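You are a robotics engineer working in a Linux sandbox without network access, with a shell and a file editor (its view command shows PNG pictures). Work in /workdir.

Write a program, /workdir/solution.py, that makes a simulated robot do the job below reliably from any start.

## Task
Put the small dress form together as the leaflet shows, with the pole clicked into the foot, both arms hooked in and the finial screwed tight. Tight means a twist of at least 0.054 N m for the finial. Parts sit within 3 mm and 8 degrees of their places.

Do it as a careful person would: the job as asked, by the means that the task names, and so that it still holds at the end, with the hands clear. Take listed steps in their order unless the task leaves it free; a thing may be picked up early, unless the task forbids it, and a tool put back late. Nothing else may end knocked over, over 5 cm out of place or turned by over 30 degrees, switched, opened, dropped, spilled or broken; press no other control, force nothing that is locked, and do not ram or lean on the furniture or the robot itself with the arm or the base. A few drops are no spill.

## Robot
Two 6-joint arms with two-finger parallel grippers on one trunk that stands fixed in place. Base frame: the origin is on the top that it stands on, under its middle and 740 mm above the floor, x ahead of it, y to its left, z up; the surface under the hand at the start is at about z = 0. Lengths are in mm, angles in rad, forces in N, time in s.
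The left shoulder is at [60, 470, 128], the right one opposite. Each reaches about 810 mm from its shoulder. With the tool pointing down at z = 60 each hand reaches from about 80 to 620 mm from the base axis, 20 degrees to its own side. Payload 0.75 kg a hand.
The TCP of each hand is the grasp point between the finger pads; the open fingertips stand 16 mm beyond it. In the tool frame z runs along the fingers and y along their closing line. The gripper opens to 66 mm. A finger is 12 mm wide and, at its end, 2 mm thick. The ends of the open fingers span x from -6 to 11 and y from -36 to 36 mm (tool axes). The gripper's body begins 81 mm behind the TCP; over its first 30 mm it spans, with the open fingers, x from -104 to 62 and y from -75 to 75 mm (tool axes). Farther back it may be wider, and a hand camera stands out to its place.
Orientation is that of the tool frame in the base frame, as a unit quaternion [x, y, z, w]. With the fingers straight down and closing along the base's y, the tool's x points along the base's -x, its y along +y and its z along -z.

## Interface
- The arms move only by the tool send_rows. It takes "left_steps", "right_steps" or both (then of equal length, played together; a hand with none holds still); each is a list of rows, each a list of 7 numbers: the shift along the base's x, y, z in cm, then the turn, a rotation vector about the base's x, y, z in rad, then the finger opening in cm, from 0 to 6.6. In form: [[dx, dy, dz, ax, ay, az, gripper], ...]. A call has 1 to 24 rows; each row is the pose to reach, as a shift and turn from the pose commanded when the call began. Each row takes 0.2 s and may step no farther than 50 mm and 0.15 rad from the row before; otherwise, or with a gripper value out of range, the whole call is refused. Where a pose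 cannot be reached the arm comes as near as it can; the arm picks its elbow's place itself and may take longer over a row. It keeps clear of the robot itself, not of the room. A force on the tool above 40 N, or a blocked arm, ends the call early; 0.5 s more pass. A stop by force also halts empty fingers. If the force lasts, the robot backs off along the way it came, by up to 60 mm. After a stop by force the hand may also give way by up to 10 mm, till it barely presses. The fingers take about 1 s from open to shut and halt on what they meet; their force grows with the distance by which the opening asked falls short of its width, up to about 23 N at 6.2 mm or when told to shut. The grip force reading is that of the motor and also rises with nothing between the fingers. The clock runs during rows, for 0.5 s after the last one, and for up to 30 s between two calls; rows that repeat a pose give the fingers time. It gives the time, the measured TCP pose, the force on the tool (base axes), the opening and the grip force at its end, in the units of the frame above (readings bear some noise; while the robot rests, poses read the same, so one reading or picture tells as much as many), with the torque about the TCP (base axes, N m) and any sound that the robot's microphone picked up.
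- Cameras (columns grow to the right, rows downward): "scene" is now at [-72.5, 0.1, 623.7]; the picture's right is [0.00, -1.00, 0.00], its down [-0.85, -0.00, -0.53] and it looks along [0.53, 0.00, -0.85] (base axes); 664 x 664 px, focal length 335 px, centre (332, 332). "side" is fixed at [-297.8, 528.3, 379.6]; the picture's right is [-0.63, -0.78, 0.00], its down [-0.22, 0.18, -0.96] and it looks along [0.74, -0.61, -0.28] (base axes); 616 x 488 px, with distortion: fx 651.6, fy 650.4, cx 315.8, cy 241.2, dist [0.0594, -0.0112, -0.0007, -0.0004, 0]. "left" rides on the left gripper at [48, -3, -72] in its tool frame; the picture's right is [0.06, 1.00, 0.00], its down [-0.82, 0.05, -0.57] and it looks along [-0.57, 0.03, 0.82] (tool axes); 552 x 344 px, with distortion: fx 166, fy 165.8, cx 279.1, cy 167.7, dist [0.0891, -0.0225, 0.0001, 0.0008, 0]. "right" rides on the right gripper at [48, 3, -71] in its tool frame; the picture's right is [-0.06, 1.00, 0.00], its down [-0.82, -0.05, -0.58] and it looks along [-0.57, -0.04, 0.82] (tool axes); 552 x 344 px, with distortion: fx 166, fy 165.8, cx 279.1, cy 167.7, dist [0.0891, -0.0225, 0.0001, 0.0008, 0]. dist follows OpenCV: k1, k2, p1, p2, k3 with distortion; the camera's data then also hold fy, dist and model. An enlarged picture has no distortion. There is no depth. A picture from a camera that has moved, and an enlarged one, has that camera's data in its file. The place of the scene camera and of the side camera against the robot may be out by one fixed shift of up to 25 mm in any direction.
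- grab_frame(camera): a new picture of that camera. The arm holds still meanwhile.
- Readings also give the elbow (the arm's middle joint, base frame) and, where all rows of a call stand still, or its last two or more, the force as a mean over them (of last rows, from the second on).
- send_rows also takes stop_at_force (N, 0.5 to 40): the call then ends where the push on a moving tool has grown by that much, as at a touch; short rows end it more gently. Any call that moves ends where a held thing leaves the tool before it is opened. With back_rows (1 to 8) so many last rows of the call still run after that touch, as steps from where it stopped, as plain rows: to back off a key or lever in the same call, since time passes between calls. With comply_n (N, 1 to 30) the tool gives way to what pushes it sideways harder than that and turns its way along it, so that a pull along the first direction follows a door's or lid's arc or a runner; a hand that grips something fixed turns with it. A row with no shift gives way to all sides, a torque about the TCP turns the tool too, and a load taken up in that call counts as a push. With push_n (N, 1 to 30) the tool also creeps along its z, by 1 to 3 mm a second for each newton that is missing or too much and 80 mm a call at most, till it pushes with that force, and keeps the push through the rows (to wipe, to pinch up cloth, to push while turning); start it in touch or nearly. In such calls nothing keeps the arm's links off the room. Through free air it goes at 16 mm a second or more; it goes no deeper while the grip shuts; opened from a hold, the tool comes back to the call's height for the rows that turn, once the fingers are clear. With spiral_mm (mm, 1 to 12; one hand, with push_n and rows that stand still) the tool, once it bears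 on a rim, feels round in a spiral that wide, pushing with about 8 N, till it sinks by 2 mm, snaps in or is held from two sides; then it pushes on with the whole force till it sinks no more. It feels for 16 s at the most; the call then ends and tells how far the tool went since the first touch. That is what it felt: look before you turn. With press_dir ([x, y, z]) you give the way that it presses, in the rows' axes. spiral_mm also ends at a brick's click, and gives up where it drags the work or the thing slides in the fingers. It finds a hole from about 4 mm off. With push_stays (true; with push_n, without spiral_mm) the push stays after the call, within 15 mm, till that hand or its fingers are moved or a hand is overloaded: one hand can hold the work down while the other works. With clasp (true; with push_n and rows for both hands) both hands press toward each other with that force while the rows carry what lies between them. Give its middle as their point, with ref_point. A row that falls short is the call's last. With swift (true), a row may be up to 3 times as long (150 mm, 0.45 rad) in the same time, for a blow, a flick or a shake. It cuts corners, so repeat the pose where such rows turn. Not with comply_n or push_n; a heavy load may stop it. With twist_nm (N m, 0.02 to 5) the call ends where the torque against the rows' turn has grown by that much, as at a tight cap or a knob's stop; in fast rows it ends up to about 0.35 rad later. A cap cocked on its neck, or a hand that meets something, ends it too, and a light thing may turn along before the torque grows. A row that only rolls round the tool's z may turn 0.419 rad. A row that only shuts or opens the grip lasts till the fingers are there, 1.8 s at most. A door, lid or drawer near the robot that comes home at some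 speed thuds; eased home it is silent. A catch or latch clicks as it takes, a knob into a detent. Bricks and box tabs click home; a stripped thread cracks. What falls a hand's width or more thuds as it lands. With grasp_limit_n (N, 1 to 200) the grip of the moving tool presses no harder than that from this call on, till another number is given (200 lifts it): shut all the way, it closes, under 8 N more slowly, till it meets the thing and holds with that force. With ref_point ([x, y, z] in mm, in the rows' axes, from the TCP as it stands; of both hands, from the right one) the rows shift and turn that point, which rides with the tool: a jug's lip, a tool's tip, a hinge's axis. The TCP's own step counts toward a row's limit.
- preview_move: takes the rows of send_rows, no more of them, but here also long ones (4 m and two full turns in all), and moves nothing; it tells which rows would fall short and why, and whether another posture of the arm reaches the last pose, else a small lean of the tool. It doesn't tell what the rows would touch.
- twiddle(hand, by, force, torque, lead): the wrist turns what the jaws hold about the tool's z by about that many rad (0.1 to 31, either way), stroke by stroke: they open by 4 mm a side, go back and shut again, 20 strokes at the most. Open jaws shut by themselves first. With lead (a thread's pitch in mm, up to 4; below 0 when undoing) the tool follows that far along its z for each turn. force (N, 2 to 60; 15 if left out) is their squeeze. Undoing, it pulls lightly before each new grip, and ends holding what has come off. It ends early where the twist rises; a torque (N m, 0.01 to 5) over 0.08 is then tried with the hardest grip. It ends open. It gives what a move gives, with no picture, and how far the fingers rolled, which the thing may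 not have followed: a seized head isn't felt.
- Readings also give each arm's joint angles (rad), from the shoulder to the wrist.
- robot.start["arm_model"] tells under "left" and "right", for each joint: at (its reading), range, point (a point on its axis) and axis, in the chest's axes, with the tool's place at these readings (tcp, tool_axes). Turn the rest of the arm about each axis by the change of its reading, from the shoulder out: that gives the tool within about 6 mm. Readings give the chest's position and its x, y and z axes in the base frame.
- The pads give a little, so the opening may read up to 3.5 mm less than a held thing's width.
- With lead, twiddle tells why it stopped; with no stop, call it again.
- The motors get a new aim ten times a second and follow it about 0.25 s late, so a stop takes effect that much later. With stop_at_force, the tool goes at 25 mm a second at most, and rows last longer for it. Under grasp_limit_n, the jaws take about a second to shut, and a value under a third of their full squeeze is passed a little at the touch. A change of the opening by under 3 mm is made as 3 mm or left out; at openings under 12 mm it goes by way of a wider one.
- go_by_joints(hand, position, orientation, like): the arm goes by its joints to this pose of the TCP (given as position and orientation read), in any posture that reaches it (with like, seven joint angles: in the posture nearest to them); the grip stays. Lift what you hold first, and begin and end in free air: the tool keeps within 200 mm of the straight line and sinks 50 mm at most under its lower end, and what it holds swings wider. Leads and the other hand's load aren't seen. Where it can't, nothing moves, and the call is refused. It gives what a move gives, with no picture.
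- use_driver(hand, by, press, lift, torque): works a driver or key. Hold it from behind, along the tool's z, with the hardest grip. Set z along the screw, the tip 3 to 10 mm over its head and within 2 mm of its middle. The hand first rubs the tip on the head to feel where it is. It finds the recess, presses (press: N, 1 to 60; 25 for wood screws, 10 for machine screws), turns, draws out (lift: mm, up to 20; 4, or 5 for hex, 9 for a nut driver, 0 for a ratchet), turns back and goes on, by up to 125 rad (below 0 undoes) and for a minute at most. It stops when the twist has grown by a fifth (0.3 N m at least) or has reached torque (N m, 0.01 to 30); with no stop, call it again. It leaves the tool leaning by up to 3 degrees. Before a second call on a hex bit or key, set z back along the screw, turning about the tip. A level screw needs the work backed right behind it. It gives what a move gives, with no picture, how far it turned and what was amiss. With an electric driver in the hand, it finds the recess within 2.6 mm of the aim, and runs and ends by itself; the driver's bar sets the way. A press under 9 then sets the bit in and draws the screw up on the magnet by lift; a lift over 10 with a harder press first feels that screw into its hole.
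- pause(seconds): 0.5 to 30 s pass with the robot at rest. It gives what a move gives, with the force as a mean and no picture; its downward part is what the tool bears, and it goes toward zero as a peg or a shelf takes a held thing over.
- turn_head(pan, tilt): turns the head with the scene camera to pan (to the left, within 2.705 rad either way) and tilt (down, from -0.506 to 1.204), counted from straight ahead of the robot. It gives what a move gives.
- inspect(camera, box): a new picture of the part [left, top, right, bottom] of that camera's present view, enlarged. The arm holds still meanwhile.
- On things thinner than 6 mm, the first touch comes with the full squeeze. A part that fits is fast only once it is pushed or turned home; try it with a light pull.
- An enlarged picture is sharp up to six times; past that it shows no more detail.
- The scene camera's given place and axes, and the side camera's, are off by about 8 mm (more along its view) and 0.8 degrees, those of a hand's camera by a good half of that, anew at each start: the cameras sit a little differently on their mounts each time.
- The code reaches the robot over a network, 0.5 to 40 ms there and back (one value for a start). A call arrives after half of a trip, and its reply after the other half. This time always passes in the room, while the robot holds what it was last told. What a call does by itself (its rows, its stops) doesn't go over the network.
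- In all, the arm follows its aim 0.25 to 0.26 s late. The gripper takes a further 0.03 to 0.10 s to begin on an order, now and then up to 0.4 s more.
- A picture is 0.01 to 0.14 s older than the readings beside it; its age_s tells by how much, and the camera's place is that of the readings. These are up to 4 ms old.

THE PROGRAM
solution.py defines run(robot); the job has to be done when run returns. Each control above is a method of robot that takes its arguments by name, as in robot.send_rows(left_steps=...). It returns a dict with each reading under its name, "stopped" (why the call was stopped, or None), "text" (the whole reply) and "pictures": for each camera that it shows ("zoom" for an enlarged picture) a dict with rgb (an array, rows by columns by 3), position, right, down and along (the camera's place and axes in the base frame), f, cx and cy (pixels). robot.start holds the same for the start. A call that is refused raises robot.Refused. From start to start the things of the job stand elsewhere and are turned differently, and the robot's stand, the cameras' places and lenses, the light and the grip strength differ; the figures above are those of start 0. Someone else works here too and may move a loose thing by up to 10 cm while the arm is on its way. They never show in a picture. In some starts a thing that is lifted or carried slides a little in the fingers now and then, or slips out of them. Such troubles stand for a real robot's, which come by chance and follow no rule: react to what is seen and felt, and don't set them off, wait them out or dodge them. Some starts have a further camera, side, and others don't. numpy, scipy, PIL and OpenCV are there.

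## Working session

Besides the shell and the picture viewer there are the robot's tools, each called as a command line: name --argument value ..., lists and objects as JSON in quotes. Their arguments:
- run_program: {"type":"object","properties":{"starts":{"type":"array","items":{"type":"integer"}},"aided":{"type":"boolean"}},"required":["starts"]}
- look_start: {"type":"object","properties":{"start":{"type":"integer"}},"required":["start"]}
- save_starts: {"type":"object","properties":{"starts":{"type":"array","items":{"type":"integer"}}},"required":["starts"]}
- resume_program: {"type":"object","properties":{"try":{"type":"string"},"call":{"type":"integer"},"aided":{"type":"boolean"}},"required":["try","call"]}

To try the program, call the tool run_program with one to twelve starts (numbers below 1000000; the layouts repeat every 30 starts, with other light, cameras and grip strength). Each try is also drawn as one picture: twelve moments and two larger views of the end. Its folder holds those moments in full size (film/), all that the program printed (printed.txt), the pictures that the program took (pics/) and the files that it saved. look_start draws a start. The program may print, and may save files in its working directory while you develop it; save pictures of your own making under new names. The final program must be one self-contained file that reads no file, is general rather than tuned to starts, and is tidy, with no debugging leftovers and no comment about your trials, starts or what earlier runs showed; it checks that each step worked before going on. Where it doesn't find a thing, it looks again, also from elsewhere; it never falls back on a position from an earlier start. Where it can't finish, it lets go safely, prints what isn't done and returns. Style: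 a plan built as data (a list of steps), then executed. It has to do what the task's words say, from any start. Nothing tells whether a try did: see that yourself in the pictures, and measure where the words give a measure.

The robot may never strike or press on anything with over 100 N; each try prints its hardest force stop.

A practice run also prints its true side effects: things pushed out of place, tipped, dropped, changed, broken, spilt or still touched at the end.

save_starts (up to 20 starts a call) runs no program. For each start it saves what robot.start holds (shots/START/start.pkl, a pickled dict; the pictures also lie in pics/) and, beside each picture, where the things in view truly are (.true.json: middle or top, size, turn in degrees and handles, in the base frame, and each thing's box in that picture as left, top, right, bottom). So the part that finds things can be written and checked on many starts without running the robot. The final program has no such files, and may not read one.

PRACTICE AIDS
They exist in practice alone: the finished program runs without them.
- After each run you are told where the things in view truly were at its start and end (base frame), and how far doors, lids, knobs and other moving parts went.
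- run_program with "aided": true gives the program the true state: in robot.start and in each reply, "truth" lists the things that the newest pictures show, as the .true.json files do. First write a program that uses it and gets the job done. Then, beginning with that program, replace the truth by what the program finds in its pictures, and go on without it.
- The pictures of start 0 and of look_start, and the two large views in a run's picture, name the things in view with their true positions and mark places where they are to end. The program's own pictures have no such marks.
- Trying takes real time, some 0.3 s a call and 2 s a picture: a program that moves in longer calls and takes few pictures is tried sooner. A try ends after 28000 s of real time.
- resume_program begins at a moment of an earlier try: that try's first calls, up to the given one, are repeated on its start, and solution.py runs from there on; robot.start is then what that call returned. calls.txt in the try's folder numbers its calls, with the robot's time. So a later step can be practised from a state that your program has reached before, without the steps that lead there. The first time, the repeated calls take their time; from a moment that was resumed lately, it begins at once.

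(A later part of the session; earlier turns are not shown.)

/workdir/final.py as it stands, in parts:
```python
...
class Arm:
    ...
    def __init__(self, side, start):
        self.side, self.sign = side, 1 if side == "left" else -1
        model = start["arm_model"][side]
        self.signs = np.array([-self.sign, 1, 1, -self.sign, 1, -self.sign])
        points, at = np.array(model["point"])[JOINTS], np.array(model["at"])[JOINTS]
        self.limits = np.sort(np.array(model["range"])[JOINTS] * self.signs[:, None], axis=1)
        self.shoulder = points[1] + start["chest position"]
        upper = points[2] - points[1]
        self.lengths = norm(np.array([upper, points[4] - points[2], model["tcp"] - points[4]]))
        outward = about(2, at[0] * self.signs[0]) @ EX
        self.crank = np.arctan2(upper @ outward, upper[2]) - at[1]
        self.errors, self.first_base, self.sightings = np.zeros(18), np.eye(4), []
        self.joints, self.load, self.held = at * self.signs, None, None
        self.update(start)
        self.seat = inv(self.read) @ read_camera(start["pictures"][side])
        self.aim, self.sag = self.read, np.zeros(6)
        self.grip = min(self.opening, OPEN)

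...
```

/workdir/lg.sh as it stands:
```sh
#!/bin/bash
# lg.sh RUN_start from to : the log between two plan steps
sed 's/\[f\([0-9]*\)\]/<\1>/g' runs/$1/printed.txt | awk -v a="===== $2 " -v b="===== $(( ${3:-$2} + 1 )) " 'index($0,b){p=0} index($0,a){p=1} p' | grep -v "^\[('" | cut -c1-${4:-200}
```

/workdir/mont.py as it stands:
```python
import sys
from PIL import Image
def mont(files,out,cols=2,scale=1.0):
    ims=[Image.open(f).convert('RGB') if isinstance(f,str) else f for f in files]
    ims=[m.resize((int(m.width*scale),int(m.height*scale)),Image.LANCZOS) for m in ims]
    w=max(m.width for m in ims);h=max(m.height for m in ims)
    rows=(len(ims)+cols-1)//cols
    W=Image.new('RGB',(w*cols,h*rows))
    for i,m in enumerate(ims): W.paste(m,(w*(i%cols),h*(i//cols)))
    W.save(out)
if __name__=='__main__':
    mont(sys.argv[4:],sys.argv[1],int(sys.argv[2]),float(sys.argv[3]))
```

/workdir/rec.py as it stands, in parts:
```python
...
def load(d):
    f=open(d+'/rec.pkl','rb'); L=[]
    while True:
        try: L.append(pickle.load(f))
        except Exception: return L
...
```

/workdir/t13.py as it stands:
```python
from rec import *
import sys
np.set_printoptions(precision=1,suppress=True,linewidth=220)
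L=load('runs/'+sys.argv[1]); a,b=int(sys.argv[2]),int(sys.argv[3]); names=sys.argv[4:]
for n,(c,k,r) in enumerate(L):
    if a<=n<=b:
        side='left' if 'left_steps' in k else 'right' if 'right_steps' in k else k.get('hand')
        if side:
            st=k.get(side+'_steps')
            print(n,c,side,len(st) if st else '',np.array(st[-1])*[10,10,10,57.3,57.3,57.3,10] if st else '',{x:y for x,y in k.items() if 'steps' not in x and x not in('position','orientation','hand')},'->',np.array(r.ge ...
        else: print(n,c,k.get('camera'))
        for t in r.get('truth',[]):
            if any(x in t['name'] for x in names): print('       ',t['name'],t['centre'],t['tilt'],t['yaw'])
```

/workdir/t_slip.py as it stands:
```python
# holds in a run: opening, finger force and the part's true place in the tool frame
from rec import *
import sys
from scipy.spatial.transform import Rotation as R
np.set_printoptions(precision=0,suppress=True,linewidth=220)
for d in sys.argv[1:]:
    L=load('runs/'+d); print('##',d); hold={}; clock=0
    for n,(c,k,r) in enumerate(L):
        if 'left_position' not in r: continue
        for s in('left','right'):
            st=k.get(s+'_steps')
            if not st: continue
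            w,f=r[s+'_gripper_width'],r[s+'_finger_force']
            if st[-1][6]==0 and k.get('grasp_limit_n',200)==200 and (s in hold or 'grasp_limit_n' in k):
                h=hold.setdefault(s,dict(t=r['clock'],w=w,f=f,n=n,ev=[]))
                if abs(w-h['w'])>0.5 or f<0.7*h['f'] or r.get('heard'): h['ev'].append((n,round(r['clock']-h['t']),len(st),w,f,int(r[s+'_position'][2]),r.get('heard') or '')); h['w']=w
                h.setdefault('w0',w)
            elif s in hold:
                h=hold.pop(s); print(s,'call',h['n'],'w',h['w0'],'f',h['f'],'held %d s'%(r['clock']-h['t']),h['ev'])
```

```bash
cd /workdir; ./lg.sh 032_start10 9 9 170 | head -12; grep -n "call" runs/032_start10/printed.txt | sed -n '18,26p' | cut -c1-100; python3 t13.py 032_start10 418 440 | cut -c1-220
```

```text
===== 9 slide on the chest block call 416 cpu 122 real 761
form 0 0.85 [0.5, 0.1, -0.0, -0.0, -0.0, 0.3]
plan chest block [('right', 'goal', 56, [-0.01, 0.64, -0.77])]
spot chest block 0.96 [0.0, -0.0, 0.4, 0.2, -0.0, 0.2] [0.5, -0.2, -0.6]
<37>spot chest block 0.97 [0.2, -0.1, -0.0, -0.0, -0.0, 0.1] [0.4, -0.4, -0.7]
<38>take chest block opening 0.0 56.6
slide on the chest block: the fingers did not get the chest block
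TROUBLE in slide on the chest block call 442
STATE t442 call 442
form 0 0.86 [-0.0, -0.0, -0.0, -0.0, -0.0, -0.0]
plan chest block [('right', 'goal', 56, [-0.01, 0.71, -0.71])]
spot chest block 0.95 [-0.1, -0.0, -0.1, -0.1, 0.0, -0.2] [0.4, -0.4, -1.0]
126:===== 9 slide on the chest block call 416 cpu 122 real 761
133:TROUBLE in slide on the chest block call 442
135:STATE t442 call 442
142:TROUBLE in slide on the chest block call 470
144:STATE t470 call 470
151:TROUBLE in slide on the chest block call 498
153:STATE t498 call 498
160:TROUBLE in slide on the chest block call 526
162:STATE t526 call 526
418 send_rows right 24 [   2.1 -366.4  140.9  -28.5   32.   -86.7   61.6] {} -> [ 235.  -394.3  328.1] F [-0.1  1.7 -8.7] w 61.4 0.0  
419 send_rows right 2 [-4.9 -6.7  2.5 -0.7  0.4 -2.4 61.6] {} -> [ 230.  -400.8  330.7] F [ 2.   0.1 -5.5] w 61.4 0.1  
420 inspect scene
421 inspect scene
422 inspect scene
423 inspect scene
424 inspect scene
425 inspect scene
426 inspect scene
427 send_rows right 24 [ -39.3   90.4 -192.8    2.3  -34.5   31.    66. ] {} -> [ 187.4 -312.4  143.1] F [-1.1  8.9  5.5] w 65.6 0.0  
428 send_rows right 10 [-55.8  16.  -64.4   7.1  -2.   23.2  66. ] {} -> [ 132.7 -296.8   78. ] F [-0.8  9.2  4.3] w 65.6 0.1  
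429 inspect right
430 inspect scene
431 send_rows right 1 [ 0.7 -2.8 -1.7 -0.6 -0.1 -0.1 66. ] {} -> [ 132.  -298.7   76.3] F [2.2 9.6 3. ] w 65.6 0.0  
432 send_rows right 5 [ 11.1  13.  -25.5  -1.3   0.1   0.1  66. ] {} -> [ 136.5 -295.5   69.8] F [-3.5 -4.1  9.8] w 65.6 0.0  
433 send_rows right 1 [ 1.1 -0.6 -2.9 -0.   0.3 -0.3 66. ] {} -> [ 136.5 -295.6   69.6] F [-4.1 -3.8  9.6] w 65.6 0.1  
434 send_rows right 1 [-0.  -1.8 -1.7 -0.3  0.  -0.  66. ] {} -> [ 136.5 -295.8   69.4] F [-3.9 -5.2  9. ] w 65.6 0.0  
435 send_rows right 1 [-0.  -1.7 -1.6 -0.3  0.   0.  66. ] {} -> [ 136.2 -295.9   69.2] F [-3.4 -4.2  7. ] w 65.6 0.1  
436 send_rows right 11 [  6.4   9.4 -17.5  -0.2   0.7   0.3  66. ] {} -> [ 135.9 -298.6   69.7] F [-3.9 -3.9  9.5] w 65.6 0.0  
437 inspect right
438 send_rows right 1 [-0.  -1.1 -0.7 -0.1 -0.   0.1 66. ] {} -> [ 136.  -298.8   69.4] F [-3.4 -4.3  9.2] w 65.6 0.1  
439 send_rows right 1 [ 0.  0.  0.  0.  0.  0. 66.] {} -> [ 136.  -298.9   69.3] F [-3.1 -4.4  8.5] w 65.6 0.0  
440 send_rows right 1 [ 0.  0.  0.  0.  0.  0. 66.] {} -> [ 136.  -298.7   69. ] F [-3.  -4.7  8. ] w 65.6 0.1  
```

```bash
cd /workdir; python3 - <<'EOF'
from rec import *
L=load('runs/032_start10')
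for n in (428,432,436,439):
    print(n,L[n][2]['text'][:700].replace('\n',' | '))
    print(L[n][2]['right_joint angles'])
m=L[0][2]['arm_model']['right']; print(m['range'])
EOF
python3 -c "
from mont import mont
from PIL import Image
import glob
mont([Image.open(f) for f in ['runs/032_start10/fit037.jpg','runs/032_start10/fit038.jpg']],'m1.png',2,0.7)"
```

```text
428 clock: 655.7 | left_position: [229.1, 402.0, 332.1] | left_orientation: [-0.003, 1.0, 0.0, 0.004] | left_contact_force: [3.1, -1.7, -0.6] | left_torque: [-0.12, -0.13, -0.04] | left_gripper_width: 65.9 | left_finger_force: 0.1 | left_joint angles: [0.386, -0.518, 0.0, 1.7, -0.003, 1.953, 0.391] | left_elbow: [-29.9, 507.2, 417.8] | right_position: [132.7, -296.8, 78.0] | right_orientation: [-0.419, 0.838, 0.135, 0.321] | right_contact_force: [-0.8, 9.2, 4.3] | right_torque: [-0.26, -0.05, -0.22] | right_gripper_width: 65.6 | right_finger_force: 0.1 | right_joint angles: [1.735, -0.873, 0.0, 2.92, -0.805, 0.768, 1.312] | right_elbow: [91.1, -659.1, 367.0] | right joints allow a turn about the tool's z of: [0.349, -0.873] | ches
[1.735, -0.873, 0.0, 2.92, -0.805, 0.768, 1.312]
432 clock: 657.5 | left_position: [229.0, 402.1, 332.3] | left_orientation: [-0.003, 1.0, 0.0, 0.004] | left_contact_force: [3.6, -1.9, -0.1] | left_torque: [-0.1, -0.12, -0.02] | left_gripper_width: 65.9 | left_finger_force: 0.0 | left_joint angles: [0.386, -0.518, 0.0, 1.7, -0.003, 1.953, 0.391] | left_elbow: [-29.9, 507.2, 417.8] | right_position: [136.5, -295.5, 69.8] | right_orientation: [-0.425, 0.836, 0.129, 0.322] | right_contact_force: [-3.5, -4.1, 9.8] | right_torque: [-0.3, -0.07, -0.29] | right_gripper_width: 65.6 | right_finger_force: 0.0 | right_joint angles: [1.693, -0.827, 0.0, 2.936, -0.845, 0.707, 1.325] | right_elbow: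 [82.0, -649.1, 375.2] | right hand out of reach, approached as far as the arm can: row 2 (row
[1.693, -0.827, 0.0, 2.936, -0.845, 0.707, 1.325]
436 clock: 661.4 | left_position: [228.6, 402.1, 332.4] | left_orientation: [-0.004, 1.0, -0.001, 0.005] | left_contact_force: [2.6, -1.7, 1.0] | left_torque: [-0.07, -0.09, 0.01] | left_gripper_width: 65.9 | left_finger_force: 0.1 | left_joint angles: [0.386, -0.52, 0.0, 1.7, -0.003, 1.953, 0.391] | left_elbow: [-29.9, 507.2, 417.8] | right_position: [135.9, -298.6, 69.7] | right_orientation: [-0.426, 0.836, 0.126, 0.324] | right_contact_force: [-3.9, -3.9, 9.5] | right_torque: [-0.21, -0.06, -0.27] | right_gripper_width: 65.6 | right_finger_force: 0.0 | right_joint angles: [1.714, -0.841, 0.0, 2.941, -0.843, 0.731, 1.328] | right_elbow: [86.0, -652.1, 372.0] | right hand out of reach, approached as far as the arm can: row 6 (r
[1.714, -0.841, 0.0, 2.941, -0.843, 0.731, 1.328]
439 clock: 662.8 | left_position: [228.6, 402.1, 332.5] | left_orientation: [-0.004, 1.0, -0.001, 0.005] | left_contact_force: [3.0, -1.2, 0.5] | left_mean force: [2.74, -1.7, 0.48] | left_torque: [-0.06, -0.06, -0.03] | left_gripper_width: 65.9 | left_finger_force: 0.0 | left_joint angles: [0.386, -0.52, 0.0, 1.7, -0.003, 1.953, 0.391] | left_elbow: [-29.9, 507.2, 417.8] | right_position: [136.0, -298.9, 69.3] | right_orientation: [-0.426, 0.835, 0.125, 0.324] | right_contact_force: [-3.1, -4.4, 8.5] | right_mean force: [-3.72, -4.99, 8.77] | right_torque: [-0.23, -0.06, -0.22] | right_gripper_width: 65.6 | right_finger_force: 0.0 | right_joint angles: [1.714, -0.841, 0.0, 2.941, -0.843, 0.73, 1.328] | right_elbow: [85.9, -652.0,
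[1.714, -0.841, 0.0, 2.941, -0.843, 0.73, 1.328]
[[-3.05433, 3.05433], [-1.81514, 1.22173], [0.0, 0.0], [0.03491, 3.10669], [-3.05433, 3.05433], [-1.8326, 2.19911], [-3.05433, 3.05433]]
```

View /workdir/m1.png

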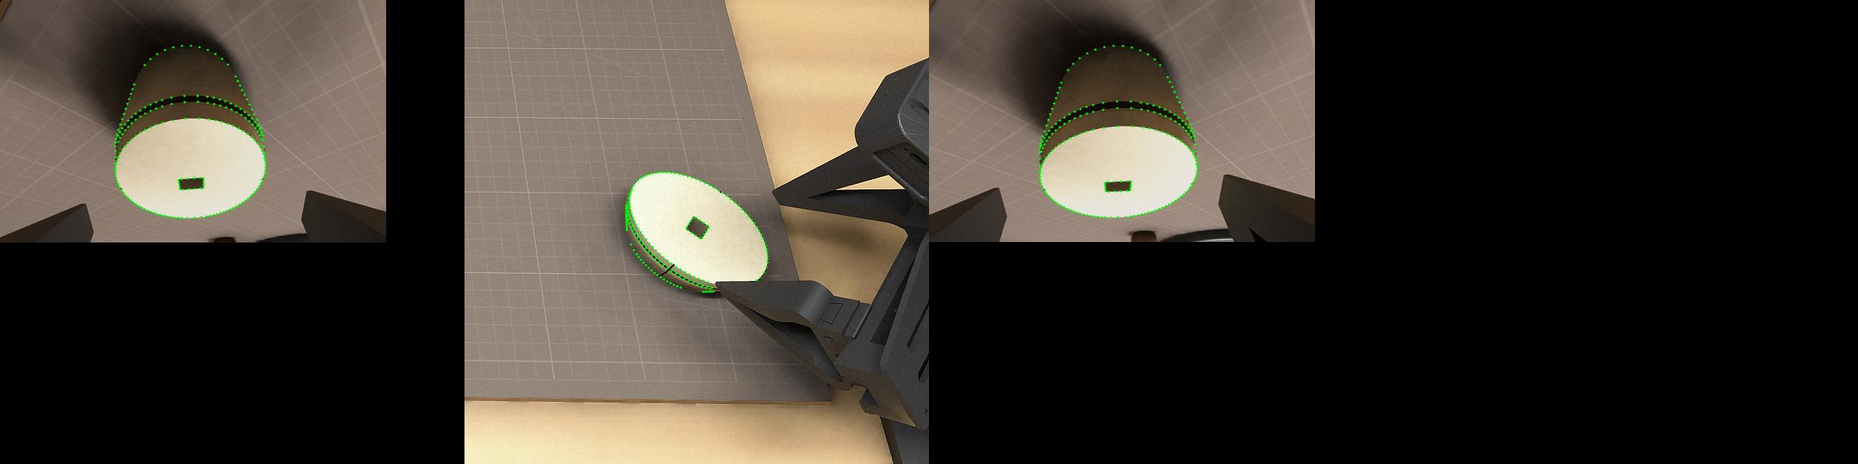

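```bash
cd /workdir; python3 - <<'EOF'
from rec import *
import re,glob,collections
L=load('runs/032_start10')
for n in (432,436,437,520,572):
    t=L[n][2]['text']; print(n,[l for l in t.split('\n') if 'reach' in l or 'clear' in l],L[n][2].get('right_joint angles'),L[n][2]['stopped'])
print([k for k in L[436][2] if k!='truth'])
for d in sorted(glob.glob('runs/03[12]_start*')):
    L=load(d); c=[]
    for n,(name,k,r) in enumerate(L):
        ls=[l for l in r.get('text','').split('\n') if 'out of reach' in l]
        if ls: c.append((n,ls[0][:260],r['left_joint angles'] if ls[0].startswith('left') else r['right_joint angles']))
    print(d,len(c))
    last=-99
    for n,l,j in c:
        if n>last+30: print('    ',n,l[50:],j)
        last=n
EOF
```

```text
432 ["right hand out of reach, approached as far as the arm can: row 2 (row 2: the arm would meet the robot's body; short by 4.0 mm and 0.0 rad)"] [1.693, -0.827, 0.0, 2.936, -0.845, 0.707, 1.325] None
436 ["right hand out of reach, approached as far as the arm can: row 6 (row 6: the arm would meet the robot's body; short by 4.0 mm and 0.0 rad)"] [1.714, -0.841, 0.0, 2.941, -0.843, 0.731, 1.328] None
437 [] None None
520 [] [1.073, -0.003, 0.0, 2.197, 0.058, 1.438, 0.117] None
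572 [] [1.11, -0.218, 0.0, 2.297, 0.024, 1.297, 0.171] None
['stopped', 'text', 'clock', 'left_position', 'left_orientation', 'left_contact_force', 'left_torque', 'left_gripper_width', 'left_finger_force', 'left_joint angles', 'left_elbow', 'right_position', 'right_orientation', 'right_contact_force', 'right_torque', 'right_gripper_width', 'right_finger_force', 'right_joint angles', 'right_elbow', 'right hand out of reach, approached as far as the arm can', "right joints allow a turn about the tool's z of", 'chest position', 'chest axes', 'head pan, tilt', 'pictures']
runs/031_start11 0
runs/031_start12 0
runs/031_start2 0
runs/031_start21 0
runs/031_start4 0
runs/031_start5 0
runs/031_start7 0
runs/031_start8 0
runs/032_start10 3
     432 arm can: row 2 (row 2: the arm would meet the robot's body; short by 4.0 mm and 0.0 rad) [1.693, -0.827, 0.0, 2.936, -0.845, 0.707, 1.325]
runs/032_start11 0
runs/032_start13 0
runs/032_start20 0
runs/032_start23 0
runs/032_start25 0
runs/032_start5 0
runs/032_start8 0
```

```bash
cd /workdir; ./lg.sh 032_start13 4 4 170 | head -24; python3 t13.py 032_start13 84 104 pole | cut -c1-200
```

```text
===== 4 set the pole into the foot call 93 cpu 63 real 302
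plan pole [('left', 'goal', 9, [0.03, -0.82, -0.57])]
spot pole 0.86 [0.4, 0.0, 0.1, 0.0, -0.1, 0.0] [3.4, 0.1, 3.5]
<1>spot pole 0.89 [1.1, 0.4, -0.7, 0.0, -0.1, 0.0] [3.1, 0.2, 0.0]
<2>take pole opening 8.4 9.0
watch 79 137.76
regard pole 0.67 [-2.3, 0.0, -3.4, -0.3, -0.6, -0.0] [-0.4, -0.6, -0.0] [[-1.8, 1.6, 1.7]]
<3>watch 89 2442.55
regard pole 0.17 [0.1, 30.7, 43.9, 24.4, -0.1, 0.4] [-1.5, 1.3, -0.7] [[-1.7, 0.9, -0.9]]
regard foot 0.88 [-0.1, -0.0, -0.1, 0.2, 0.4, -1.6] [-1.5, 1.3, -0.7] [[-1.7, 0.9, -0.9]]
<4>set the pole into the foot: the pole is not in the hand as it was
TROUBLE in set the pole into the foot call 125
STATE t125 call 125
watch 143 190.1
regard pole 0.26 [2.1, -29.1, -16.8, -23.7, -2.1, -0.5] [1.3, -0.4, 1.0] [[1.4, -0.1, 0.1]]
<5>the pole is not in the hand as it was
sink -18 [0.7, -0.5, -15.3, -0.0, -0.3, -0.1] [1.0, -3.9, 5.5]
board [0.0, 0.0, 0.0, 0.0, 0.0, -0.0]
form 0 0.88 [-0.1, -0.0, -0.0, -0.1, -0.1, -0.1]
sits pole 0.06 [-0.0, -0.0, 0.1, -0.1, 0.1, -0.0]
<6>sits pole 0.06 [0.0, -0.1, -0.1, -0.1, 0.1, 0.0]
<7>standing pole 0.25 [2.2, -1.2, -0.0, 3.4, 2.8, 0.0]
standing pole 0.21 [0.8, 1.4, -0.0, 2.2, 5.1, -0.0]
found 1 pole 0.92 [1.3, -296.2, 13.6] 90.2
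84 send_rows right 14 [-15.8   7.1  19.   -3.4  10.2  61.9  66. ] {} -> [ 134.  -209.2  183.3] F [-1.3 -0.1 -9.5] w 66.0 0.1  
        square pole [335.0, 145.0, 123.0] 0 -90.0
85 inspect right
        square pole [335.0, 145.0, 123.0] 0 -90.0
86 send_rows right 24 [ 109.6   76.9  -39.7   12.3   38.7 -123.    66. ] {} -> [ 242.6 -131.4  154.4] F [-0.6  0.   6.5] w 66.0 0.0  
        square pole [335.0, 145.0, 123.0] 0 -90.0
87 send_rows right 6 [ 31.8   2.2  -1.8   3.7   9.1 -20.4  66. ] {} -> [ 274.2 -128.6  152.5] F [2.2 2.8 6.5] w 66.0 0.1  
        square pole [335.0, 145.0, 123.0] 0 -90.0
88 inspect right
        square pole [335.0, 145.0, 123.0] 0 -90.0
89 send_rows right 24 [ -6.2  13.8  26.3 -16.2 -39.8 104.8  66. ] {} -> [ 269.6 -117.9  174.5] F [ -8.6 -14.4  -7.1] w 66.0 0.1  
        square pole [335.0, 145.0, 123.0] 0 -90.0
90 send_rows right 7 [ 5.5 -2.1 10.7 -6.8 -4.8 24.3 66. ] {} -> [ 275.2 -119.6  185.1] F [ -7.8 -15.1  -7.3] w 66.0 0.0  
        square pole [335.0, 145.0, 123.0] 0 -90.0
91 inspect right
        square pole [335.0, 145.0, 123.0] 0 -90.0
92 send_rows right 24 [   6.9 -187.2  107.     1.4    1.   -99.7   66. ] {} -> [ 286.5 -299.4  290.4] F [10.4  9.2  7.1] w 66.0 0.0  
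        square pole [335.0, 145.0, 123.0] 0 -90.0
93 send_rows right 17 [-57.1 -97.6  35.6   0.7   0.9 -65.9  66. ] {} -> [ 229.5 -398.8  330.1] F [7.7 5.9 7.8] w 66.0 0.0  
        square pole [335.0, 145.0, 123.0] 0 -90.0
94 inspect scene
        square pole [335.0, 145.0, 123.0] 0 -90.0
95 inspect scene
        square pole [335.0, 145.0, 123.0] 0 -90.0
96 inspect scene
        square pole [335.0, 145.0, 123.0] 0 -90.0
97 inspect scene
        square pole [335.0, 145.0, 123.0] 0 -90.0
98 inspect scene
        square pole [335.0, 145.0, 123.0] 0 -90.0
99 inspect scene
        square pole [335.0, 145.0, 123.0] 0 -90.0
100 inspect scene
        square pole [335.0, 145.0, 123.0] 0 -90.0
101 send_rows left 24 [  14.3 -229.3 -120.8  -11.4  -53.4   -7.2   21. ] {} -> [240.9 174.4 217.1] F [ 0.1 -0.7  6.6] w 20.7 0.0  
        square pole [335.0, 145.0, 123.0] 0 -90.0
102 send_rows left 12 [  51.3  -22.7 -110.1    5.8    2.4   13.6   21. ] {} -> [289.9 152.1 102.5] F [-3.3 12.2  1.4] w 20.7 0.1  
        square pole [335.0, 145.0, 123.0] 0 -90.0
103 inspect left
        square pole [335.0, 145.0, 123.0] 0 -90.0
104 inspect scene
        square pole [335.0, 145.0, 123.0] 0 -90.0
```

```bash
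cd /workdir; ./lg.sh 032_start5 10 10 150 | tail -12;  python3 t_slip.py 032_start5 032_start11 032_start20 | cut -c1-200 | head -60
```

```text
regard pole 0.96 [0.2, -0.1, 0.0, -0.0, -0.0, 0.0] [0.3, 0.3, -0.5] [[0.1, 0.4, 3.5]]
<42>line up 1 [-0.0, 1.6, 6.9] 0.54
regard shoulder block 0.91 [0.4, -0.2, -0.4, 0.0, 0.0, 0.0] [-0.1, 0.5, -0.1] [[0.0, -0.1, -0.2]]
regard pole 0.85 [-0.3, -0.0, -0.0, -0.0, 0.1, -0.0] [-0.1, 0.5, -0.1] [[0.0, -0.1, -0.2]]
<43>sink 55 [0.1, -0.5, 51.2, -0.1, 0.0, -0.0] [12.9, -17.3, 7.7]
STOPPED left stopped in row 6 (left hand): the held thing left the tool; the commanded pose is now the measured one [-3.1, 3.6, 0.2] None
sink 11 [0.3, -0.2, 14.8, -0.0, -0.1, -0.1] [2.9, -3.3, -0.4]
sink -3 [0.9, -1.7, 14.6, -2.0, -1.0, -0.0] [6.2, -4.6, 21.1]
sink -3 [0.6, -1.4, 14.5, -2.1, -1.1, 0.3] [5.4, -4.8, 20.8]
regard shoulder block 0.82 [-0.1, 0.8, -14.8, 2.2, 1.1, -1.1] [-0.6, 0.3, -0.0] [[-0.5, 0.1, -0.2]]
<44>sits shoulder block 0.81 [0.2, -0.4, -0.0, 0.1, -0.1, -1.1]
<45>STATE p11 call 458
## 032_start5
left call 92 w 8.4 f 22.2 held 60 s [(134, 58, 12, 6.4, 21.5, 83, 'snap')]
right call 165 w 30.2 f 21.9 held 40 s []
left call 225 w 56.3 f 22.1 held 52 s []
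right call 290 w 48.1 f 21.8 held 42 s []
right call 354 w 54.2 f 21.9 held 40 s []
left call 412 w 49.3 f 22.0 held 46 s [(422, 21, 3, 46.2, 22.2, 277, ''), (442, 34, 6, 8.5, 22.6, 224, '')]
left call 478 w 41.9 f 21.8 held 31 s []
right call 495 w 14.4 f 22.2 held 33 s []
right call 551 w 41.9 f 22.3 held 24 s []
left call 568 w 13.8 f 22.2 held 38 s []
left call 621 w 26.9 f 22.1 held 29 s []
left call 670 w 25.5 f 21.6 held 31 s []
right call 719 w 26.0 f 21.9 held 30 s []
## 032_start11
left call 99 w 8.2 f 31.8 held 71 s [(142, 70, 12, 6.2, 32.7, 85, 'snap')]
right call 166 w 29.9 f 31.6 held 52 s []
left call 228 w 56.6 f 31.9 held 46 s []
right call 289 w 49.3 f 32.0 held 40 s []
right call 346 w 54.1 f 31.7 held 57 s [(350, 8, 24, 53.0, 28.2, 299, '')]
left call 411 w 48.3 f 31.3 held 35 s []
left call 468 w 41.8 f 31.9 held 31 s []
right call 484 w 12.6 f 31.9 held 33 s []
right call 536 w 41.8 f 32.2 held 31 s []
left call 551 w 13.6 f 32.4 held 48 s []
left call 607 w 26.9 f 32.4 held 30 s []
left call 660 w 25.4 f 32.2 held 27 s []
left call 709 w 25.9 f 31.9 held 47 s [(710, 2, 9, 26.9, 0.3, 65, ''), (713, 8, 24, 25.8, 32.4, 307, '')]
## 032_start20
left call 93 w 8.1 f 31.0 held 62 s [(137, 60, 12, 5.4, 30.9, 77, 'snap')]
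right call 161 w 30.0 f 31.1 held 65 s []
left call 230 w 56.7 f 31.3 held 119 s []
right call 393 w 47.7 f 31.2 held 41 s [(397, 8, 24, 46.8, 28.2, 310, '')]
right call 460 w 54.0 f 31.4 held 38 s []
left call 521 w 48.9 f 31.0 held 15 s [(526, 12, 24, 0.0, 24.6, 449, 'thud')]
left call 558 w 51.0 f 31.5 held 17 s []
left call 587 w 51.3 f 30.7 held 10 s []
left call 614 w 51.6 f 30.8 held 10 s []
left call 640 w 51.3 f 31.6 held 10 s []
left call 669 w 51.0 f 30.9 held 10 s []
left call 712 w 51.3 f 30.8 held 9 s []
left call 737 w 51.3 f 30.7 held 10 s []
left call 762 w 51.3 f 30.9 held 10 s []
left call 790 w 51.3 f 30.8 held 9 s []
left call 817 w 51.0 f 31.3 held 11 s []
left call 857 w 51.9 f 31.1 held 10 s []
left call 885 w 51.6 f 30.9 held 10 s []
left call 912 w 51.6 f 31.3 held 10 s []
left call 941 w 51.0 f 31.0 held 11 s []
left call 968 w 51.0 f 31.2 held 10 s []
left call 1004 w 51.0 f 31.0 held 10 s []
left call 1030 w 51.3 f 30.9 held 10 s []
left call 1060 w 51.6 f 30.9 held 12 s []
left call 1091 w 51.0 f 31.0 held 10 s []
left call 1121 w 51.0 f 31.0 held 10 s []
left call 1157 w 51.3 f 31.3 held 10 s []
left call 1187 w 51.3 f 31.1 held 10 s []
left call 1214 w 51.0 f 30.7 held 10 s []
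left call 1243 w 51.0 f 31.1 held 10 s []
left call 1271 w 51.6 f 31.1 held 11 s []
```

```bash
cd /workdir; python3 t13.py 032_start13 112 135 pole | cut -c1-200 | grep -v "inspect"| uniq;  python3 t13.py 032_start20 520 530 should | cut -c1-200 | grep -v "inspect"| uniq; python3 -c "
from mont import mont
from PIL import Image
import glob
mont([Image.open(f) for f in ['runs/032_start13/fit003.jpg','runs/032_start13/fit004.jpg']],'m1.png',1,0.6)"
```

```text
112 send_rows left 18 [ -0.6  -4.  104.1  -2.1  -0.5  -0.7   0. ] {} -> [333.8 152.3 157.2] F [  0.8  -0.5 -11.4] w 8.4 21.5  
        square pole [334.0, 147.0, 208.0] 1 -89.0
113 send_rows right 22 [152.8 401.4 -14.7  58.6  -2.8   6.9  66. ] {} -> [378.8  -2.1 309. ] F [-13.8 -14.4  -8.1] w 66.0 0.1  
        square pole [334.0, 146.0, 211.0] 1 -89.0
117 send_rows right 22 [-152.2 -402.9   14.4  -59.     2.6   -6.8   66. ] {} -> [ 230.6 -400.5  330.8] F [9.2 6.6 9.5] w 66.0 0.0  
        square pole [334.0, 146.0, 213.0] 1 -89.0
118 send_rows left 24 [-124.9 -103.8  -34.1    1.6   20.1  -76.8    0. ] {} -> [209.5  48.9 124.2] F [  6.7 -12.9  -4.2] w 8.5 20.9  
        square pole [223.0, 10.0, 142.0] 58 -165.0
119 send_rows left 8 [ 26.1 -34.   50.3 -17.8 -16.   -8.9   0. ] {} -> [234.7  12.  172.9] F [  5.5 -11.7  -2.9] w 8.5 21.1  
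        square pole [229.0, -21.0, 204.0] 36 -178.0
120 send_rows right 24 [   3.8  228.  -137.5    8.4   59.6  -64.1   66. ] {} -> [ 230.9 -176.7  195.5] F [ 3.7 -0.7  6.1] w 66.0 0.0  
        square pole [230.0, -20.0, 205.0] 36 -178.0
121 send_rows right 17 [  4.3  81.2 -83.1 -21.5  52.4 -37.6  66. ] {} -> [235.2 -94.8 112.4] F [4.  1.1 5.6] w 66.0 0.0  
        square pole [230.0, -20.0, 206.0] 36 -178.0
126 send_rows left 2 [0. 0. 0. 0. 0. 0. 0.] {} -> [235.8  13.8 177.6] F [ 2.  -3.5 -2. ] w 8.5 20.8  
        square pole [231.0, -19.0, 209.0] 36 -178.0
127 send_rows left 3 [-1.3 -0.6 19.4 -0.7 -0.2 -0.4  0. ] {} -> [235.9  13.  186.7] F [  0.3  -0.7 -10.1] w 8.5 20.8  
        square pole [232.0, -20.0, 218.0] 37 -178.0
128 send_rows right 24 [  36.8   40.2  141.1   47.1 -103.5   58.2   66. ] {} -> [272.9 -53.8 230. ] F [ 1.4 -1.3 -8.4] w 66.0 0.1  
        square pole [231.0, -20.0, 221.0] 36 -178.0
129 send_rows right 11 [ 16.8   2.9  75.3  10.5 -39.9  22.8  66. ] {} -> [292.7 -47.1 304.2] F [ 2.6  0.9 -6.2] w 66.0 0.2  
        square pole [231.0, -20.0, 222.0] 36 -178.0
133 send_rows left 24 [-114.2 -232.1  -25.4   -0.7    2.5   -2.3    0. ] {} -> [ 123.4 -216.3  172.7] F [-2.2 23.2 -4.4] w 8.5 21.0  
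        square pole [120.0, -247.0, 206.0] 34 -179.0
134 send_rows left 4 [  6.  -13.1 -32.3   1.8  -1.    1.1   0. ] {} -> [ 129.3 -229.4  140.2] F [-2.7 26.6 -2.3] w 8.5 20.8  
        square pole [126.0, -261.0, 172.0] 36 -178.0
135 send_rows left 2 [ 0.4  1.1 -9.2  0.3  0.2  0.1  0. ] {} -> [ 129.3 -230.7  137.1] F [ 0.8 -3.6  5. ] w 8.5 20.9  
        square pole [126.0, -262.0, 169.0] 36 -178.0
520 send_rows left 1 [ 3.1  0.8  1.4 -0.1 -0.4  0.1 66. ] {} -> [305.8 248.3  26.9] F [ 4.3 -7.7 -6.1] w 66.0 0.1  
        shoulder block [312.0, 256.0, 23.0] 0 102.0
521 send_rows left 2 [0. 0. 0. 0. 0. 0. 0.] {'grasp_limit_n': 200} -> [306.3 248.5  27.4] F [ 4.3 -6.   0.7] w 48.9 31.0  
        shoulder block [313.0, 256.0, 23.0] 0 102.0
522 send_rows left 9 [ 0.6 -0.1 47.1 -0.2 -0.  -0.3  0. ] {} -> [306.7 249.3  72.5] F [-1.2  1.9 -8.5] w 48.9 30.9  
        shoulder block [314.0, 257.0, 68.0] 0 102.0
525 send_rows left 24 [  47.3 -185.4  164.6  -36.3    1.  -117.6    0. ] {} -> [357.4  61.1 224.1] F [-0.1 -0.1 -7.2] w 48.9 30.8  
        shoulder block [358.0, 66.0, 210.0] 35 -23.0
526 send_rows left 24 [ -29.6 -102.2   69.2  -10.8  -39.9  -65.7    0. ] {} -> [353.   10.7 449.8] F [1.3 1.  0.8] w 0.0 24.6 stopped in row 18 (left hand): the held thing left the tool; the commanded
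        shoulder block [327.0, 116.0, 28.0] 172 139.0
527 go_by_joints left   {} -> [352.1   9.9 450.5] F [ 3.7 -6.   6.5] w 0.0 24.4  
        shoulder block [326.0, 116.0, 28.0] 172 139.0
528 send_rows left 2 [0. 0. 0. 0. 0. 0. 0.] {} -> [352.2   9.9 450.4] F [ 3.1 -5.1  6.3] w 0.0 24.1  
        shoulder block [326.0, 116.0, 28.0] 172 139.0
529 send_rows left 2 [ 0.  0.  0.  0.  0.  0. 12.] {} -> [352.1  10.6 449.6] F [ -5.4   7.2 -11.4] w 12.0 0.0  
        shoulder block [326.0, 116.0, 28.0] 172 139.0
530 send_rows left 10 [-20.7  45.2  22.5   0.1   0.   -0.4  12. ] {} -> [335.6  51.1 469.1] F [  9.7 -15.1  12. ] w 12.0 0.1  
        shoulder block [326.0, 116.0, 28.0] 172 139.0
```

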